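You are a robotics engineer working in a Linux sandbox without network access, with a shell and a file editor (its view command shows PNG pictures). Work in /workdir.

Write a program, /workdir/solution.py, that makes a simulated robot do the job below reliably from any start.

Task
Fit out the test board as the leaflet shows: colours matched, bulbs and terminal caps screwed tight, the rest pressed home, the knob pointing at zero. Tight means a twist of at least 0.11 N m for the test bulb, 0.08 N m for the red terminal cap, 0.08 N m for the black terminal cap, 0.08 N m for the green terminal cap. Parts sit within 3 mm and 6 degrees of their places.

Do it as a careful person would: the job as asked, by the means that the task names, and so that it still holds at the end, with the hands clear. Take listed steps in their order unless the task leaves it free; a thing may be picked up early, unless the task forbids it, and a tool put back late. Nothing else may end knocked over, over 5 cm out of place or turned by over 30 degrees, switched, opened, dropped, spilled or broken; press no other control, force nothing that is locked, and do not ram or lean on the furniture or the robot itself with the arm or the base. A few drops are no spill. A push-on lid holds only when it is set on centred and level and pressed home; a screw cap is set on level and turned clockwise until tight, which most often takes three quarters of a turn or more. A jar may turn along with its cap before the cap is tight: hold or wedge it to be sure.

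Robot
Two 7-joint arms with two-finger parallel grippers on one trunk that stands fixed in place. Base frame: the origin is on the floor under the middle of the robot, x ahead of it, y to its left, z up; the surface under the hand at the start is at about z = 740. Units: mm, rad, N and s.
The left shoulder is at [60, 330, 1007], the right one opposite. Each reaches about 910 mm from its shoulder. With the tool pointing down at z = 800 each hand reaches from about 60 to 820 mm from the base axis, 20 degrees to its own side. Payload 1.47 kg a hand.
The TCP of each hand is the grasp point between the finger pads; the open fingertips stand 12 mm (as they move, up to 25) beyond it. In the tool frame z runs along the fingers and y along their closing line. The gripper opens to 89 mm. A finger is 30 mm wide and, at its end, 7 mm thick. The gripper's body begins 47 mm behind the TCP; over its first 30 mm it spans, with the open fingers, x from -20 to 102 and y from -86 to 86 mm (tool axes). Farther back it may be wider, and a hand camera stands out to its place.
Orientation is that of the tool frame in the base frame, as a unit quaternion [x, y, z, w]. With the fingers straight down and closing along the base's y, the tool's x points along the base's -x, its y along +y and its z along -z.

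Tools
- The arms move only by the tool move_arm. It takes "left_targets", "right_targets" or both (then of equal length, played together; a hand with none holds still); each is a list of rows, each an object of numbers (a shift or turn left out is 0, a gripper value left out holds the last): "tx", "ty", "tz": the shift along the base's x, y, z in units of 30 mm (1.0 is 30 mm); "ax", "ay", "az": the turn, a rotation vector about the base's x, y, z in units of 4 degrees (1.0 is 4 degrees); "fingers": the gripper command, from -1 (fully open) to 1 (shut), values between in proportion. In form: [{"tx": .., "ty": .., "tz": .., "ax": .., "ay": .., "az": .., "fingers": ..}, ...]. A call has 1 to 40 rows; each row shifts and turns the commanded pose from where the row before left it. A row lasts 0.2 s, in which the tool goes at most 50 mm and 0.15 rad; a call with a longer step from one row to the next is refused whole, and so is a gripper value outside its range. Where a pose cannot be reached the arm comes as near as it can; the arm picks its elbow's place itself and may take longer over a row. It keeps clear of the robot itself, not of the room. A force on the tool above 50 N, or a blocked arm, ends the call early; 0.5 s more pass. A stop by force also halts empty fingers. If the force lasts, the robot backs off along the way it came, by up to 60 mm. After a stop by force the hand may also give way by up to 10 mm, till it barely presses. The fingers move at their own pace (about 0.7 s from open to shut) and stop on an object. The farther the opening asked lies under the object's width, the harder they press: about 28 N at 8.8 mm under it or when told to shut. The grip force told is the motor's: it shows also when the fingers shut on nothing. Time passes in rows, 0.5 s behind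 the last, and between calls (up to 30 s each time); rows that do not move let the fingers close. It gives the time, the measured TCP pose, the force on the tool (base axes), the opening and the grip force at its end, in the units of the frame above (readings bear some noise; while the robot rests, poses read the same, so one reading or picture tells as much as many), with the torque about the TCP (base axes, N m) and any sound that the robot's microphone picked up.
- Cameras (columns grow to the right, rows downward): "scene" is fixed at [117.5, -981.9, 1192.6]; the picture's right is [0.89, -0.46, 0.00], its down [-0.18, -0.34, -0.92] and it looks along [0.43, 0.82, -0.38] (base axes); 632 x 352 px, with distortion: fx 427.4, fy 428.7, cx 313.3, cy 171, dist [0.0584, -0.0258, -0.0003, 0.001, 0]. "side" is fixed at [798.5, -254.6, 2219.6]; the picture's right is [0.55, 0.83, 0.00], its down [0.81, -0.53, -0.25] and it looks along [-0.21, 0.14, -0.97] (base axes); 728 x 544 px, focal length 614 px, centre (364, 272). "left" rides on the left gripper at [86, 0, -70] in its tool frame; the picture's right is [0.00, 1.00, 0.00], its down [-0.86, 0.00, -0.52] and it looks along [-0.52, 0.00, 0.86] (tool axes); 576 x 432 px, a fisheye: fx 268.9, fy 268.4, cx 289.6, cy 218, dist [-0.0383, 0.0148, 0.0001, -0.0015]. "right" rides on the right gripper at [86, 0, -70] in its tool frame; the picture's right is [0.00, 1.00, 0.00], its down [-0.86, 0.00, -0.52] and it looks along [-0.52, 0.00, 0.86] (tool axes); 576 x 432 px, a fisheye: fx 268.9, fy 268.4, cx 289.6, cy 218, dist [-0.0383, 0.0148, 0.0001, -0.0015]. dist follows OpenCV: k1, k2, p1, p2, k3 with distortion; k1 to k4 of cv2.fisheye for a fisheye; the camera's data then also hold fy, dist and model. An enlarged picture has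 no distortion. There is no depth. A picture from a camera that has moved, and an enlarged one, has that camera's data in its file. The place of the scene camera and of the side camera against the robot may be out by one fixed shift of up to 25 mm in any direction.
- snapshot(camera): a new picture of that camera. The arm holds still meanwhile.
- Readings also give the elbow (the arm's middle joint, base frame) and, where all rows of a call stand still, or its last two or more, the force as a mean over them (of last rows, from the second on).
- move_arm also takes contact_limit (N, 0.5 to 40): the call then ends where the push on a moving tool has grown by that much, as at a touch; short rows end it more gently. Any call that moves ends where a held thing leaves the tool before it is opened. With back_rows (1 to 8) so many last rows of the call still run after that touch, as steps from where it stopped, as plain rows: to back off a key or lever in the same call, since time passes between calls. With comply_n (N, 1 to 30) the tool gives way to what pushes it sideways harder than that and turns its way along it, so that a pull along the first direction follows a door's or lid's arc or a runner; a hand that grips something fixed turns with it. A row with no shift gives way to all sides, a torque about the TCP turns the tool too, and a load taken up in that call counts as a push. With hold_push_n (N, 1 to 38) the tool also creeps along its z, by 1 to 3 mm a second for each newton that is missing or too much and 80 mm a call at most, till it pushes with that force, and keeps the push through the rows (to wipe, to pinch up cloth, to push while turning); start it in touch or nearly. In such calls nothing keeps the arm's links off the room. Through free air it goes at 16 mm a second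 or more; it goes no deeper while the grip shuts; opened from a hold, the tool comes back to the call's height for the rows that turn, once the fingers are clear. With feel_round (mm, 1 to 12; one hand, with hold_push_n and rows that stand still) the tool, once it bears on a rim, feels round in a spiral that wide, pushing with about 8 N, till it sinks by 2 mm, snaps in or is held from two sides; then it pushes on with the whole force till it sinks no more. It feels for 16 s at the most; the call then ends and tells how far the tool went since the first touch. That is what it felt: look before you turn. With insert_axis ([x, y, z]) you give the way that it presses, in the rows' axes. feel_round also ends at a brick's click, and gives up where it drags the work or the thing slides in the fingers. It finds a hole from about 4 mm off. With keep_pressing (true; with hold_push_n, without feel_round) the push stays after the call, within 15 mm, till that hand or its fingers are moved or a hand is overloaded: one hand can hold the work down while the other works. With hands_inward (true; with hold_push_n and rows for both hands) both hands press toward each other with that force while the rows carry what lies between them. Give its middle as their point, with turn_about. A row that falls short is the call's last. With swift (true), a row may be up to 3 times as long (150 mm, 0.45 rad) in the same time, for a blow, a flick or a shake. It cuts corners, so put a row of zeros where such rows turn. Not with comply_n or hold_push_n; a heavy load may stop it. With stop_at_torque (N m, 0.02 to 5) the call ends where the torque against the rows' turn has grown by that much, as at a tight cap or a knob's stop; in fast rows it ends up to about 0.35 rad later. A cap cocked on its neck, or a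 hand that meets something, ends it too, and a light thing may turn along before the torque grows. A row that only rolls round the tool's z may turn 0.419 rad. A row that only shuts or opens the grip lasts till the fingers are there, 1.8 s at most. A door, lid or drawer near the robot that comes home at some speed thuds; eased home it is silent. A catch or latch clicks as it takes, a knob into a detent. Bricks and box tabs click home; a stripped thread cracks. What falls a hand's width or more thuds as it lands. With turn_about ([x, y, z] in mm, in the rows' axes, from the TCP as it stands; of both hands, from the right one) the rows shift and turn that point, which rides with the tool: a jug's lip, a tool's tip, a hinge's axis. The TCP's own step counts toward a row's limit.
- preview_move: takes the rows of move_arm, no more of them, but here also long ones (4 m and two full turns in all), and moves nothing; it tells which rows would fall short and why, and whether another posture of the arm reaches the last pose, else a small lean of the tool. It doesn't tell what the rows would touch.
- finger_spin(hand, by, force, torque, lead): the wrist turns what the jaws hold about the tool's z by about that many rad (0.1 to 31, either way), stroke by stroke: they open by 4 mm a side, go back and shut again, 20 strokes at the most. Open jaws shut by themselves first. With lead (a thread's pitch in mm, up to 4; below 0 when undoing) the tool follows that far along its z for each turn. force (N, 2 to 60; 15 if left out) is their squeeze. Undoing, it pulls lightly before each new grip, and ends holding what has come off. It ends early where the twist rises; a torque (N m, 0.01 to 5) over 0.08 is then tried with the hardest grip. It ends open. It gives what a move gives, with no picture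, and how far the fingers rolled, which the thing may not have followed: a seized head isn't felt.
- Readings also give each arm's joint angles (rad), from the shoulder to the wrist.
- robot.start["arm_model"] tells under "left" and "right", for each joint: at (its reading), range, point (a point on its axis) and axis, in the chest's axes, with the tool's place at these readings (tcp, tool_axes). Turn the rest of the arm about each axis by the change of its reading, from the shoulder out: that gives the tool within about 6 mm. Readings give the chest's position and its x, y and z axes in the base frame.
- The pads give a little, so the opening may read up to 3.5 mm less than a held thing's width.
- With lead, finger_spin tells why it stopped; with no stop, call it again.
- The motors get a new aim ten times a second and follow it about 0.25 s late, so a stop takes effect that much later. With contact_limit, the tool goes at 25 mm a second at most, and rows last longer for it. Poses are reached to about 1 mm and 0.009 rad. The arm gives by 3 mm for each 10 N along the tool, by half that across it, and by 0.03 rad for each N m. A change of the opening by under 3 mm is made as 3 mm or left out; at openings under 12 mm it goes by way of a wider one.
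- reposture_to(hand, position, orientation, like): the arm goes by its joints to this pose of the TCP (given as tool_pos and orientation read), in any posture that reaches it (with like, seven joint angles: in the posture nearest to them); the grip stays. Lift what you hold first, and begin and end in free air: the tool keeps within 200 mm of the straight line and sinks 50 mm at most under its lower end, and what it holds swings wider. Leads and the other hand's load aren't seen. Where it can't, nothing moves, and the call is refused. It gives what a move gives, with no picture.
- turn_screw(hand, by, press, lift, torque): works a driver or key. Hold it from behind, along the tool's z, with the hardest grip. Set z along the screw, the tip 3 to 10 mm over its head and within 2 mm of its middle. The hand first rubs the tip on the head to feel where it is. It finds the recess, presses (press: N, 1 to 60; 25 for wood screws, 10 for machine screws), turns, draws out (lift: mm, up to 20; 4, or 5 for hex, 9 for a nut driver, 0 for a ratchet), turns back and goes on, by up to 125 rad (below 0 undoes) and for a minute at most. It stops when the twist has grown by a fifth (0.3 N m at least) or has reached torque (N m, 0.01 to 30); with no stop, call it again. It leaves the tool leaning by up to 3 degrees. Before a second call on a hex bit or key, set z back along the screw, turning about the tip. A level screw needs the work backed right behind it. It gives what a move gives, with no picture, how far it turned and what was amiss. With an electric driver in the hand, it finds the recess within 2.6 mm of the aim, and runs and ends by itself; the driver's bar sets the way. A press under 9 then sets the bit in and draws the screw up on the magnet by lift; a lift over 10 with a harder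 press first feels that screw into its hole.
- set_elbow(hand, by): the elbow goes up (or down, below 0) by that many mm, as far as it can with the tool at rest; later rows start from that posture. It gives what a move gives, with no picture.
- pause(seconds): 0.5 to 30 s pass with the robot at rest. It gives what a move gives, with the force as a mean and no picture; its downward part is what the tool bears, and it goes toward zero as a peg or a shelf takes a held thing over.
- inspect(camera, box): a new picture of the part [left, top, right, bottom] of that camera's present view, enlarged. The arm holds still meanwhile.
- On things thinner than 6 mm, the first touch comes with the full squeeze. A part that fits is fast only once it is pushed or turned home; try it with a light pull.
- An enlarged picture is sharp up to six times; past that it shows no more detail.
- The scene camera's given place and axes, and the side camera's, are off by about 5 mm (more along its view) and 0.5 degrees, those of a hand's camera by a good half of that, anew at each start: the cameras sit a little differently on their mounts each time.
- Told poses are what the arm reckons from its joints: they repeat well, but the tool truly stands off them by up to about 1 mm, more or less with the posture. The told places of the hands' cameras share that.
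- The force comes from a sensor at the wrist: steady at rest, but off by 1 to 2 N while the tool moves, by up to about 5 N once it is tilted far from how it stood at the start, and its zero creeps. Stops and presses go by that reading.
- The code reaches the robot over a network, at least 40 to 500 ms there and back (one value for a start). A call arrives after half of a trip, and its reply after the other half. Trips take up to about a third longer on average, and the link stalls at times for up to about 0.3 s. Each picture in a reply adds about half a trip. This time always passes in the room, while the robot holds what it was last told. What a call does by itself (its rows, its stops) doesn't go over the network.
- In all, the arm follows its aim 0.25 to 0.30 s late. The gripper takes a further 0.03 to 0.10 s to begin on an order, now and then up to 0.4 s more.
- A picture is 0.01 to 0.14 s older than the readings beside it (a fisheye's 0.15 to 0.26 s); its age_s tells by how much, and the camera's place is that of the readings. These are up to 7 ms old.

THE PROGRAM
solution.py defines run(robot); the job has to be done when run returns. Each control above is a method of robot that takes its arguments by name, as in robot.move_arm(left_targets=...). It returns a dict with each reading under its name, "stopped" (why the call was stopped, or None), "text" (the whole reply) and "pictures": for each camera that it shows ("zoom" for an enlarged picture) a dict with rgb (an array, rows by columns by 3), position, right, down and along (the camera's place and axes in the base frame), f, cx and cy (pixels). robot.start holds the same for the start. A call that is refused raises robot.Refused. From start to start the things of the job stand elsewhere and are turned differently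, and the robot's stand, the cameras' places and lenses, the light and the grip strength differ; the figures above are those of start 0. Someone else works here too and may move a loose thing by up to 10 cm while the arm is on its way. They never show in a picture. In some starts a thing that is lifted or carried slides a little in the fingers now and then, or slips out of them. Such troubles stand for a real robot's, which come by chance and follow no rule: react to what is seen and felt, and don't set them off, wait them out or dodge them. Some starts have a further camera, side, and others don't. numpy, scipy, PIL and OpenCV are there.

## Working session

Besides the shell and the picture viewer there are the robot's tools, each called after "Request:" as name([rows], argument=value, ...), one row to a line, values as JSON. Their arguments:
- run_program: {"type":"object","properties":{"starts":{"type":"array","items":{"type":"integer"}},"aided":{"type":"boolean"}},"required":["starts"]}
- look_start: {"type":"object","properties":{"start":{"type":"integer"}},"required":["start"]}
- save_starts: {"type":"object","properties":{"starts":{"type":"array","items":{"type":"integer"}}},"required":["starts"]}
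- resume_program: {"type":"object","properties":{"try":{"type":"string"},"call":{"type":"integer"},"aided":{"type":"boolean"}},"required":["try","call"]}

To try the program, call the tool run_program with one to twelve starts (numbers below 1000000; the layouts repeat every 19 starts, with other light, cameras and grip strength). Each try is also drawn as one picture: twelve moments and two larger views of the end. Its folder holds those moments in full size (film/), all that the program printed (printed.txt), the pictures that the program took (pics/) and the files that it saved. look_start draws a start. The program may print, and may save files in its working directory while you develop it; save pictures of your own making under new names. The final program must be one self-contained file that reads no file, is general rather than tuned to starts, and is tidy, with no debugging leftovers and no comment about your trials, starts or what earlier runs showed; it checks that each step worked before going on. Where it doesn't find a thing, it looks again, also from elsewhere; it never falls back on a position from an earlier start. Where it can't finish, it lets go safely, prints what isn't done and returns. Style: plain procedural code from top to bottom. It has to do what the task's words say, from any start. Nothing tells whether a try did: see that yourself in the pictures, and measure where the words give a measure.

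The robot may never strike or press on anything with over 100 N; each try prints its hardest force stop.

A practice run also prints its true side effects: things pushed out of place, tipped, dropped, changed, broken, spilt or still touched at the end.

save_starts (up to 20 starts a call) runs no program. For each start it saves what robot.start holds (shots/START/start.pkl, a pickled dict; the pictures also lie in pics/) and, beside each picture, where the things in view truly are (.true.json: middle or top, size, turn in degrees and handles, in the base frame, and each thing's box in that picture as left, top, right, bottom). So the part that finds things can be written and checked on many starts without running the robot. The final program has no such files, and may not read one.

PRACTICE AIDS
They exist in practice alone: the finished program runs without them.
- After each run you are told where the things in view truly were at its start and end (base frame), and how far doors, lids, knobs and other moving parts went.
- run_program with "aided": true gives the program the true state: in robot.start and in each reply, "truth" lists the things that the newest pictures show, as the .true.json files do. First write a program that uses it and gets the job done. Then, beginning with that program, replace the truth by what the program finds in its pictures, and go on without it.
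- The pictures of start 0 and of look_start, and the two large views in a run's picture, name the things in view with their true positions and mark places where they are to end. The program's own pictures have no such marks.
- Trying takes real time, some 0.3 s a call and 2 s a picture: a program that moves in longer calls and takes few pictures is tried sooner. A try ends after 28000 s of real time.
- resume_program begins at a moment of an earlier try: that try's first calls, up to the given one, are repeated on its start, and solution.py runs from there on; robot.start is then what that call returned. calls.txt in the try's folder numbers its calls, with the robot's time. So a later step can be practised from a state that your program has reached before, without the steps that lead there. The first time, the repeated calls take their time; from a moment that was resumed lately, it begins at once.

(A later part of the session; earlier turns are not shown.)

View /workdir/pics/a.png

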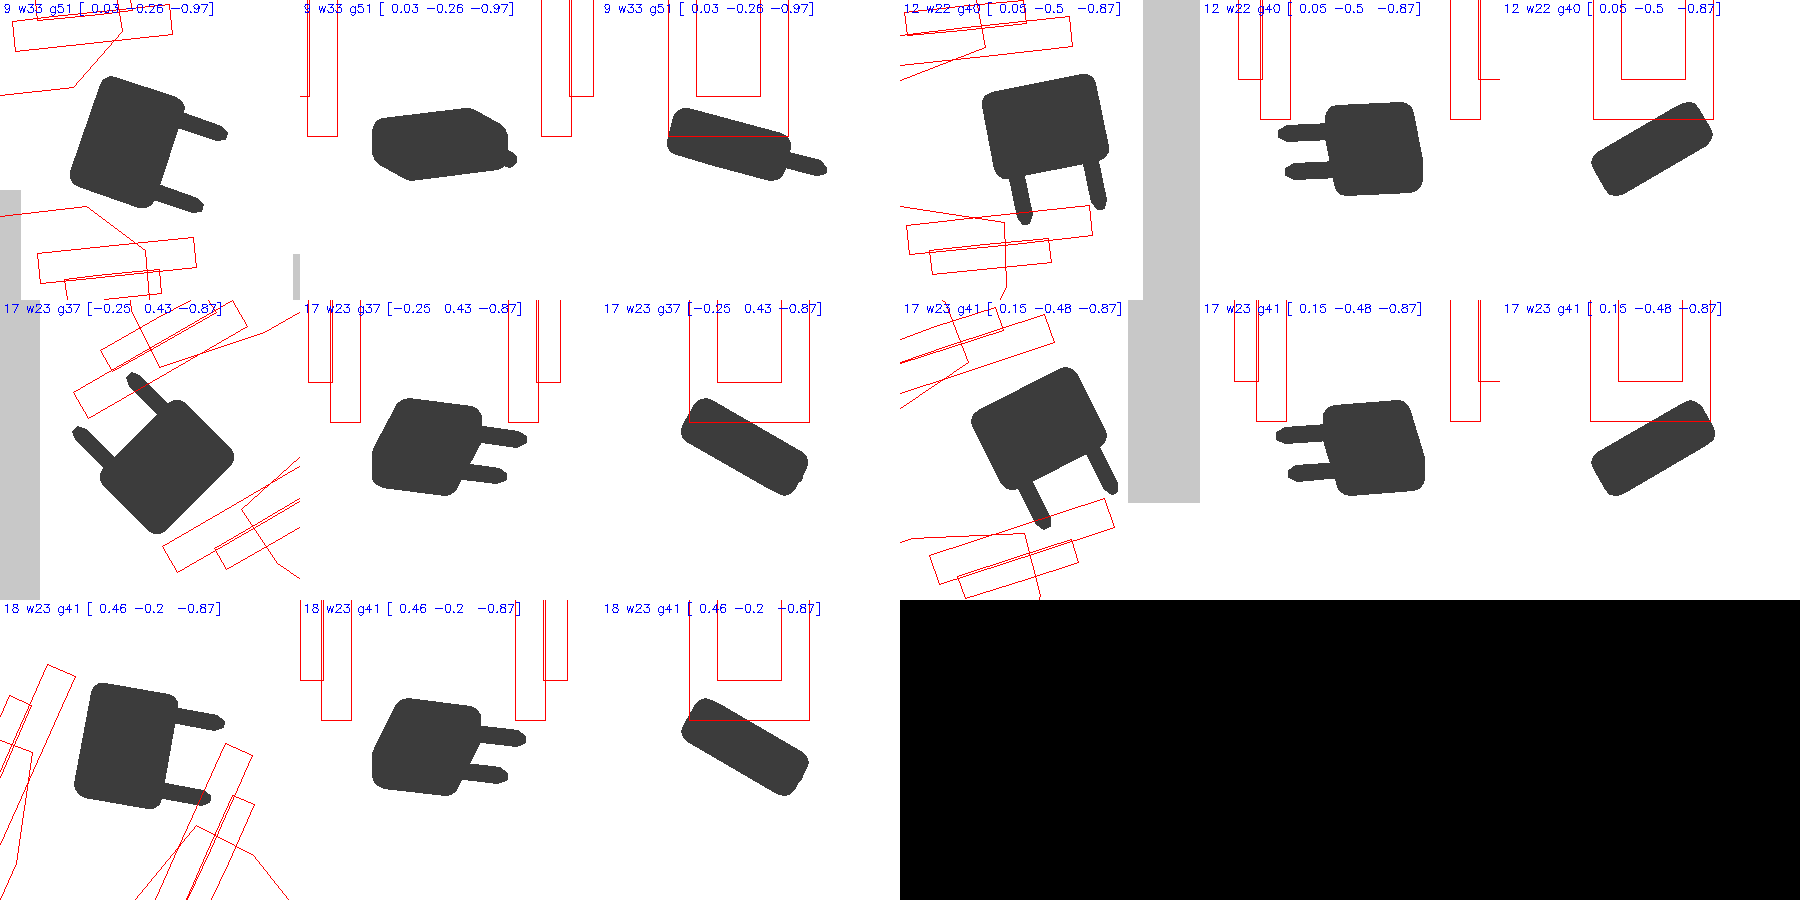

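```bash
cd /workdir; ls; ls dev dev/src; wc -l dev/src/*.py; python3 dev/lint.py | tail -20
```

```text
dev
pics
runs
shots
solution.py
start0
views.pkl
dev:
at.py
ba.py
boretest.py
build.py
cal0.pkl
cam0.py
capfit.py
data.py
dbg.py
dbg_leg.py
drops.py
dry.py
dryall.sh
e1.py
e2.py
e3.py
e4.py
e5.py
e6.py
e7.py
e8.py
e9.py
ends.py
ev.py
evalall.sh
evaldet.py
evaldrop.py
evalplan.py
fake.py
final_041.py
kin.py
lenstest.py
lg.sh
lint.py
mont.py
pc.py
pinset.py
pintest.py
pm.py
raw.py
scene0.pkl
scene1.pkl
scene10.pkl
scene11.pkl
scene12.pkl
scene13.pkl
scene14.pkl
scene15.pkl
scene16.pkl
scene17.pkl
scene18.pkl
scene2.pkl
scene3.pkl
scene4.pkl
scene5.pkl
scene6.pkl
scene7.pkl
scene8.pkl
scene9.pkl
shapefit.py
show.py
side.py
sk.py
smallset.py
smalltest.py
src
src_016
src_022
src_025
src_031
src_034
src_039
src_040
src_041
src_043
st.py
stack.py
sub.py
t1.py
t2.py
t3.py
topview.py
x0.py
x1.py

dev/src:
a_base.py
b_shapes.py
c_motion.py
d_views.py
e_scene.py
f_fit.py
g_find.py
h_plan.py
i_work.py
   170 dev/src/a_base.py
   176 dev/src/b_shapes.py
   291 dev/src/c_motion.py
    86 dev/src/d_views.py
   233 dev/src/e_scene.py
   181 dev/src/f_fit.py
   290 dev/src/g_find.py
   344 dev/src/h_plan.py
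   621 dev/src/i_work.py
  2392 total
2284     log("  seated", part.kind.name, fit, (place - seat)[:3, 3], np.degrees(twist(seat, place)))  #DBG
2285     event("seated", kind=part.kind.name, views=[view.number], before=seat, pose=place, fit=fit)  #DBG
2355             log("SETBACK", setback, "" if isinstance(setback, Setback) else traceback.format_exc())  #DBG
2395 import pickle, traceback, time, os
2397 DBG = SimpleNamespace(file=None, views=[], calls=0, events=[])
2400 def log(*words):
2401     if DBG.file is None:
2402         DBG.file = open("log.txt" if os.path.basename(os.getcwd()) != "workdir" else "/tmp/log.txt", "w", buffering=1)
2404     print(f"[{DBG.calls} {t:.0f}]", *[f"{w:.2f}" if isinstance(w, float) else w for w in words], file=DBG.file)
2408     DBG.calls += 1
2412         log("   >", name, hand, {k: v for k, v in arguments.items() if "targets" not in k and k not in ("hand", "like", "position", "orientation", "in
2417     view.call = DBG.calls
2418     view.number = len(DBG.views)
2419     DBG.views.append(SimpleNamespace(**{k: v for k, v in vars(view).items() if k != "rgb"}))
2431 def event(name, **data):
2432     with open("events.pkl" if os.path.basename(os.getcwd()) != "workdir" else "/tmp/events.pkl", "ab") as f:
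2433         pickle.dump(dict(name=name, call=DBG.calls, **data), f)
2443         log(traceback.format_exc())
2444         print(traceback.format_exc()[-600:])
2445     pickle.dump(dict(views=DBG.views, mount=world.mount, mount_error=world.mount_error), open("views.pkl", "wb"))
```

```bash
cd /workdir; cat dev/src/h_plan.py
```

```text
# ---------------------------------------------------------------- choosing grasps and places
# A grasp's use is "axial" (from the top, ready to set the part in), "side" or "foot" (by the shank, across or along
# it, ready to pass it on), "carry" (only to lay it elsewhere) or "rough" (the same, but askew, so that it is not
# known how the part comes to sit). A grip is a part's pose in the tool frame.

STANDOFF = 65.0
SURE_DEPTH = 2.5  # a grasp must still hold if the fingers stop this much too early
SIDEWAYS = frame(-Z, -X)
FROM_ABOVE = frame(X, -Z)
LENGTHWISE = frame(Y, -X)
FINGER_ROOM = ((18, 4, 0), (12, 2, 3), (14, 0, 6), (7, 2, 9), (5, 0, 16))  # spare opening, margin, cost


def gripped(kind, tips):
    """The grip and the opening when the middle of the fingertips has this pose in the part's frame."""
    x, y, z = apply(inverse(tips), kind.points).T
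    y = y[(np.abs(x) < 15) & (z < 0) & (z > -40)]
    y = y if len(y) > 2 else np.zeros(1)
    return inverse(tips @ shift([0, (y.max() + y.min()) / 2, -tip(np.ptp(y))])), np.ptp(y)


def facing(kind, place, direction):
    """The roll about a part's axis, as far as its shape is the same, that turns its x toward a direction."""
    x, y, _ = direction @ place[:3, :3]
    degrees = np.degrees(np.arctan2(y, x))
    return turn(Z, degrees if kind.round else 180 * round(degrees / 180))


def squared(part):
    """A part's pose with x up if it lies, and ahead if it stands."""
    return part.pose @ facing(part.kind, part.pose, Z if abs(part.pose[2, 2]) < 0.9 else X)


def attitudes(kind, use, own):
    """Orientations of the tool in the frame of a part with this pose, each with a cost."""
    if use == "rough":
        return [(0, pose(own[:3, :3].T) @ frame(heading(yaw), -Z) @ turn(X, skew) @ turn(Y, tilt))
                for yaw, skew, tilt in product(range(0, 360, 12), (0, -15, 15), range(-45, 46, 15))]
    rolls = [turn(Z, roll) for roll in range(0, 360, 12 if kind.round else 180 if use in ("side", "foot") else 90)]
    if use == "axial":
        return [(0, roll @ FROM_ABOVE) for roll in rolls]
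    if use == "foot":
        return [(8, roll) for roll in rolls]
    if use == "side":
        return [(6 + abs(pitch) / 2, roll @ SIDEWAYS @ turn(Y, pitch)) for roll in rolls for pitch in (0, -10, 10)]
    leans = {"fuse": (0, -12, 12), "lens": ()}.get(kind.family, (0,))
    return ([(0, roll @ SIDEWAYS @ turn(Y, pitch)) for roll in rolls for pitch in range(0, 360, 12)]
            + [((20 if kind is BULB else 8) + abs(lean) / 2, turn(Z, roll) @ LENGTHWISE @ turn(Z, flip) @ turn(X, lean))
               for roll, flip, lean in product(range(0, 360, 12), (0, 180), leans)])


def footholds(kind, use, attitude):
    """Poses of the fingertips in a part's frame, each with a cost, the cheapest first."""
    if use == "axial":
        return [(rise, shift((kind.hold + rise) * Z) @ attitude) for rise in (0, 2.5, 5)]
    if use == "foot":
        return [(0, shift(kind.shank * Z) @ attitude)]
    levels = [kind.shank - 15] if use == "side" else kind.waists
    centred = use == "side" or kind is LINK and abs(attitude[2, 1]) > 0.9  # a pad must bear on both pins or on none
    depths = (9, 6.5, 4.4, 3) + (0, -3, -6) * (use == "rough")
    spots = product(enumerate(levels), (0,) if centred else (0, -7, 7, -11.5, 11.5), depths)
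    return sorted(((2 * k + abs(across) / 3 + max(12 / max(depth, 3), 7 - depth),
                    shift(height * Z) @ attitude @ shift([across, 0, depth]))
                   for (k, height), across, depth in spots), key=lambda foothold: foothold[0])


def finger_room(place, width):
    """The cost and the opening with which the fingers can come to a pose and shut there, or None."""
    shut = apply(place, pad_points(round(width))) - 1.2 * Z
    if free(shut, 0):
        for spare, margin, cost in FINGER_ROOM:
            if free(shut, margin) and free(apply(place, hand_points(round(width + spare))) - 1.2 * Z, margin):
                return cost, min(width + spare, OPEN)
    return None


def effort(hand, place, back=STANDOFF):
    """How hard it is for an arm to work at a pose, and to come from above or behind it; None if it cannot."""
    q = posture(hand, place)
    if q is None or not fits(hand, place, q, PALM_POINTS, 4):
        return None
    for stop in (place, shift(back * Z) @ place, place @ shift(-back * Z)):
        there = posture(hand, stop, q)
        if (there is None or strain(there) > 2.1 or np.abs(there[:, None] - JOINT_RANGE).min() < 0.08
                or gap_between_arms(limb(hand, stop, there, PALM_POINTS), RESTING_LIMB[OTHER[hand]]) < 50):
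            return None
    return 4 * strain(q) + 2 * max(1.3 - q[3], 0) + 20 * max(q[3] - 2.5, 0) + 0.2 * abs(q[6])


def grasps(hand, part, use):
    """Yields the grasps of one use with which a hand can take a part, the more upright ones first."""
    own, options = squared(part), []
    for cost, attitude in attitudes(part.kind, use, own):
        _, closing, along = (own @ attitude)[2, :3]
        tilt, skew = np.degrees(np.arccos(np.clip(-along, -1, 1))), np.degrees(np.arcsin(min(abs(closing), 1)))
        if tilt < 62 and skew < 36:
            options.append((cost + tilt / 4 + skew / 3, attitude))
    for cost, attitude in sorted(options, key=lambda option: option[0]):
        if posture(hand, pose((own @ attitude)[:3, :3], middle(part)) @ shift(-25 * Z)) is None:
            continue
        best = None
        for extra, tips in footholds(part.kind, use, attitude):
            cheaper = best is None or cost + extra < best.cost
            if cheaper and apply(own @ tips, [15 * X, -15 * X])[:, 2].min() > world.table + 1.2:
                grip, width = gripped(part.kind, tips)
                tried = any(close(own @ inverse(grip), failed, 8, 15) for failed in world.failed_grasps)
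                room = None if tried or width < 8 else finger_room(own @ inverse(grip), width)
                if (room is not None and (best is None or cost + extra + room[0] < best.cost)
                        and gripped(part.kind, tips @ shift(-SURE_DEPTH * Z))[1] > width - 1.5):
                    best = SimpleNamespace(part=part, hand=hand, use=use, tool=inverse(grip), width=width,
                                           gap=room[1], cost=cost + extra + room[0])
        if best is not None:
            work = effort(hand, own @ best.tool)
            if work is not None:
                best.cost += work
                yield best


def grip_of(grasp):
    return inverse(squared(grasp.part) @ grasp.tool) @ grasp.part.pose


def next_seat(kind):
    return world.board @ next(seat for step_kind, seat in world.steps + STEPS if step_kind is kind)


def seating(kind, hand, grip, width):
    """The cost and the part's pose for the easiest way to bring a part so gripped to its seat, or None."""
    options = []
    for roll in range(0, 360, {"knob": 360, "bulb": 30, "lens": 30, "cap": 30}.get(kind.family, 180)):
        seat = next_seat(kind) @ turn(Z, roll)
        place = seat @ inverse(grip)
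        room, work = finger_room(place, width), effort(hand, place, 48)
        if room is not None and work is not None:
            options.append((room[0] + work, seat))
    return min(options, key=lambda option: option[0], default=None)


def setting_hands(kind):
    """The hands that can set a part in once it has been passed to them, with the cost."""
    grip, width = gripped(kind, shift(max(kind.shank + 2.5, kind.hold) * Z) @ FROM_ABOVE)
    ways = {hand: seating(kind, hand, grip, width) for hand in HANDS}
    return {hand: way[0] for hand, way in ways.items() if way is not None}


def direct_grasp(part, setters):
    """The best grasp that brings a part to its seat without laying it down again, or None."""
    options = []
    for hand, cost in setters.items():
        options += [(cost + grasp.cost, grasp) for use in ("side", "foot")
                    for grasp in islice(grasps(OTHER[hand], part, use), 3)]
        for grasp in islice(grasps(hand, part, "axial"), 30):
            way = seating(part.kind, hand, grip_of(grasp), grasp.width)
            if way is not None:
                options.append((way[0] + grasp.cost, grasp))
    return min(options, key=lambda option: option[0], default=(0, None))[1]


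def clearings(kind, near):
    """Bare spots on the table, the roomy ones that both arms reach first."""
    bare = (world.heights[0] < world.table + 0.5) & footprint(world.table_top)
    room = CELL * cv2.distanceTransform(np.uint8(bare), cv2.DIST_L2, 5)[::7, ::7].ravel()
    spots = MAP_CORNER + CELL * np.indices(MAP_SHAPE)[:, ::7, ::7].reshape(2, -1).T
    reach = np.max([np.linalg.norm(spots - SHOULDER[hand][:2], axis=1) for hand in HANDS], axis=0)
    edge = spots[:, 0] - world.table_top[:, 0].min()
    cost = (np.maximum(kind.radius + 25 - room, 0) + np.maximum(reach - 620, 0) / 4 + np.maximum(65 - edge, 0) / 2
            + np.linalg.norm(spots - near[:2], axis=1) / 100)
    for doubtful in world.to_look_at:
        room[np.linalg.norm(spots - doubtful[:2], axis=1) < 70] = 0
    chosen = []
    for k in np.argsort(cost + 1000 * (room < 0.6 * kind.radius + 12))[:600]:
        if all(np.linalg.norm(spots[k] - spot) > 25 for spot in chosen):
            chosen.append(spots[k])
    return chosen[:40]


def better_place(kind, hand, grip, width, near):
    """A pose on the bare table where a hand can lay a part so gripped and from where it can go to its seat."""
    setters, best = setting_hands(kind), None
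    toward_wrist = facing(kind, grip, -Z)
    ways = [turn(Y, tilt) @ turn(Z, 180) @ inverse(toward_wrist) for tilt in kind.rests]
    for count, spot in enumerate(clearings(kind, near)):
        if best is not None and best[0] < 12 + 2 * count:
            break
        for attitude, yaw in product(ways, range(0, 360, 30)):
            rest_pose = laid(kind, turn(Z, yaw) @ attitude, spot, world.table)
            place = rest_pose @ inverse(grip)
            if place[2, 2] > -0.4 or not free(apply(rest_pose, kind.points[::3]) + 0.5 * Z, 8):
                continue
            room = finger_room(shift(0.5 * Z) @ place, width)
            work = None if room is None else effort(hand, place)
            onward = None if work is None else direct_grasp(SimpleNamespace(kind=kind, pose=rest_pose), setters)
            if onward is not None and (best is None or count + room[0] + work + onward.cost < best[0]):
                best = count + room[0] + work + onward.cost, rest_pose
    return None if best is None else best[1]


def any_place(kind, hand, grip, width, near):
    """A pose on the bare table where a hand can leave a part so gripped, leaning toward one of its rests."""
    def fall(lean):
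        (x, y, z), rests = (FROM_ABOVE @ lean @ grip)[2, :3], np.radians(kind.rests)
        nearness = np.hypot(x, y * kind.round) * np.sin(rests) + z * np.cos(rests)
        return np.arccos(min(nearness.max(), 1)) + 0.3 * np.linalg.norm(twist(np.eye(4), lean))

    leans = [turn(axis, tilt) for axis in (Y, X) for tilt in range(-60, 61, 15)]
    for lean, spot in product(sorted(leans, key=fall), clearings(kind, near)):
        own = laid(kind, frame([*(spot - SHOULDER[hand][:2]), 0], -Z) @ lean @ grip, spot, world.table)
        place = own @ inverse(grip)
        if (lean[2, 2] > 0.99 or finger_room(shift(0.5 * Z) @ place, width)) and effort(hand, place) is not None:
            return own
    raise Setback("there is no place to lay the " + kind.name)


def carrying_grasp(part):
    """The best grasp with which a part can be moved to a better place, or else to any place; or None."""
    options = [grasp for hand in HANDS for grasp in islice(grasps(hand, part, "carry"), 12)]
    options = sorted(options, key=lambda grasp: grasp.cost)[:8]
    for grasp in options:
        if better_place(part.kind, grasp.hand, grip_of(grasp), grasp.width, middle(part)) is not None:
            return grasp
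        grasp.cost += 100
    return options[0] if options else None


def loose_parts(kind=None):
    return [part for part in world.parts
            if part.pose is not None and not part.done and (kind is None or part.kind is kind)]


def best_grasp(part, setters):
    """The best grasp of a part: one that leads straight to its seat, unless moving it first is much easier."""
    direct = direct_grasp(part, setters)
    carrying = carrying_grasp(part) if direct is None or direct.cost > 20 else None
    if carrying is not None:
        carrying.cost += 18
    return min(filter(None, (direct, carrying)), key=lambda grasp: grasp.cost, default=None)


def rough_grasp(part):
    """The best grasp of a part that is hemmed in, taking it as narrowly as may be; or None."""
    options = [grasp for hand in HANDS for grasp in islice(grasps(hand, part, "rough"), 40)]
    return min(options, key=lambda grasp: grasp.cost + 2 * grasp.width, default=None)


def pressing(spot, tilts=(0, 15, -15, 30, -30, 45, -45)):
    """Tool poses in which the shut fingertips bear on a spot."""
    for tilt, yaw in product(tilts, range(0, 360, 30)):
        yield frame(heading(yaw), -Z, spot) @ turn(Y, tilt) @ shift([15 * np.sign(tilt), 0, -tip(0)])


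def rack_under(part):
    """The middle of the top of the rack that is nearest to a part."""
    return min((rack[1::2].mean(0) for rack in world.racks), key=lambda top: np.linalg.norm(top - middle(part)))


def pulling_grasp(hand, part):
    """The best grasp of a part that stands on a rack, with the camera turned away from the rack's middle; or None."""
    away = unit(middle(part) - rack_under(part))
    return min(grasps(hand, part, "axial"), default=None,
               key=lambda grasp: grasp.cost - 100 * (squared(part) @ grasp.tool)[:3, 0] @ away)


def steadying(grasp):
    """How the other hand can hold down the rack on which a part stands while this grasp takes it; or None."""
    hand, rack, taking = OTHER[grasp.hand], rack_under(grasp.part), squared(grasp.part) @ grasp.tool
    taker = [limb(grasp.hand, stop, posture(grasp.hand, taking), hand_points(round(grasp.gap)))
             for stop in (taking, shift(STANDOFF * Z) @ taking)]
    for share in (0.3, 0.2, 0.1, 0):  # the nearer to the part, the less the rack can tip
        for place in pressing(rack + share * (middle(grasp.part) - rack) * [1, 1, 0], (30, 45, 53)):
            if finger_room(shift(3 * Z) @ place, 0) and effort(hand, place) is not None:
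                holder = limb(hand, place, posture(hand, place), hand_points(0))
                if all(gap_between_arms(holder, other) > 45 for other in taker):
                    return place
    return None


def dragging(part, setters):
    """How the shut fingertips, pressed on a part's top, can drag it to where it can be gripped; or None."""
    points = apply(part.pose, part.kind.points)
    crest, on_table = points[points[:, 2] > points[:, 2].max() - 2].mean(0) + 0.5 * Z, footprint(world.table_top)
    ways = [distance * heading(bearing) for distance in (25, 50, 75, 100) for bearing in range(0, 360, 20)]
    rolls = part.kind.round and not part.kind.small
    ways.sort(key=lambda way: np.linalg.norm(way) + rolls * np.linalg.norm(np.cross(way, part.pose[:3, 2])))
    for size, way in product((0.8, 0.6), ways):  # the part turns aside where its corners meet something
        core = size * points + (1 - size) * middle(part) + 2 * Z
        if (all(free(core + share * way, 0) for share in (0.25, 0.5, 0.75)) and free(points + way + 3 * Z, 0)
                and on_table[cells(points + way + 25 * unit(way))].all()
                and best_grasp(SimpleNamespace(kind=part.kind, pose=shift(way) @ part.pose), setters)):
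            for place, hand in product(pressing(crest), HANDS):
                if all(finger_room(stop, 0) and effort(hand, stop) is not None for stop in (place, shift(way) @ place)):
                    return SimpleNamespace(part=part, hand=hand, use="drag", place=place, way=way)
    return None


def on_its_seat(part):
    return np.linalg.norm((part.pose - next_seat(part.kind))[:2, 3]) < 6


def over_board(spot):
    return bool((np.abs(apply(inverse(world.board), spot)[:2]) < BOARD_HALF).all())


def misses(part):
    return sum(np.linalg.norm(failed[:3, 3] - middle(part)) < 60 for failed in world.failed_grasps)


def grasp_among(wanted):
    """The grasp with which to go on: of one of these parts if that goes well, else of one that is in its way.

    Failing that, a rough grasp; failing that too, or after several missed grips, a way to drag the part free.
    """
    redraw(wanted)
    setters, options = setting_hands(wanted[0].kind), []
    for part in wanted:
        redraw([part])
        options.append(best_grasp(part, setters) if misses(part) < 3 else None)
    if any(options):
        return min(filter(None, options), key=lambda grasp: grasp.cost)
    for part, neighbour in product(wanted, loose_parts()):
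        if neighbour is not part and np.linalg.norm(middle(part) - middle(neighbour)) < 90:
            redraw([part, neighbour])
            if best_grasp(part, setters):
                redraw([neighbour])
                grasp = carrying_grasp(neighbour)
                if grasp is not None:
                    return grasp
    for part in wanted:
        redraw([part])
        grasp = rough_grasp(part) if misses(part) < 3 else None
        if grasp is None:
            world.failed_grasps.clear()
            grasp = dragging(part, setters)
        if grasp is not None:
            return grasp
    return None


def choose_grasp(kind):
    """The grasp that leads on to a part of this kind, or None. One that is loose on the board comes first."""
    parts = loose_parts(kind)
    groups = list(filter(on_its_seat, parts)), [part for part in parts if over_board(middle(part))], parts
    return next(filter(None, map(grasp_among, filter(None, groups))), None)
```

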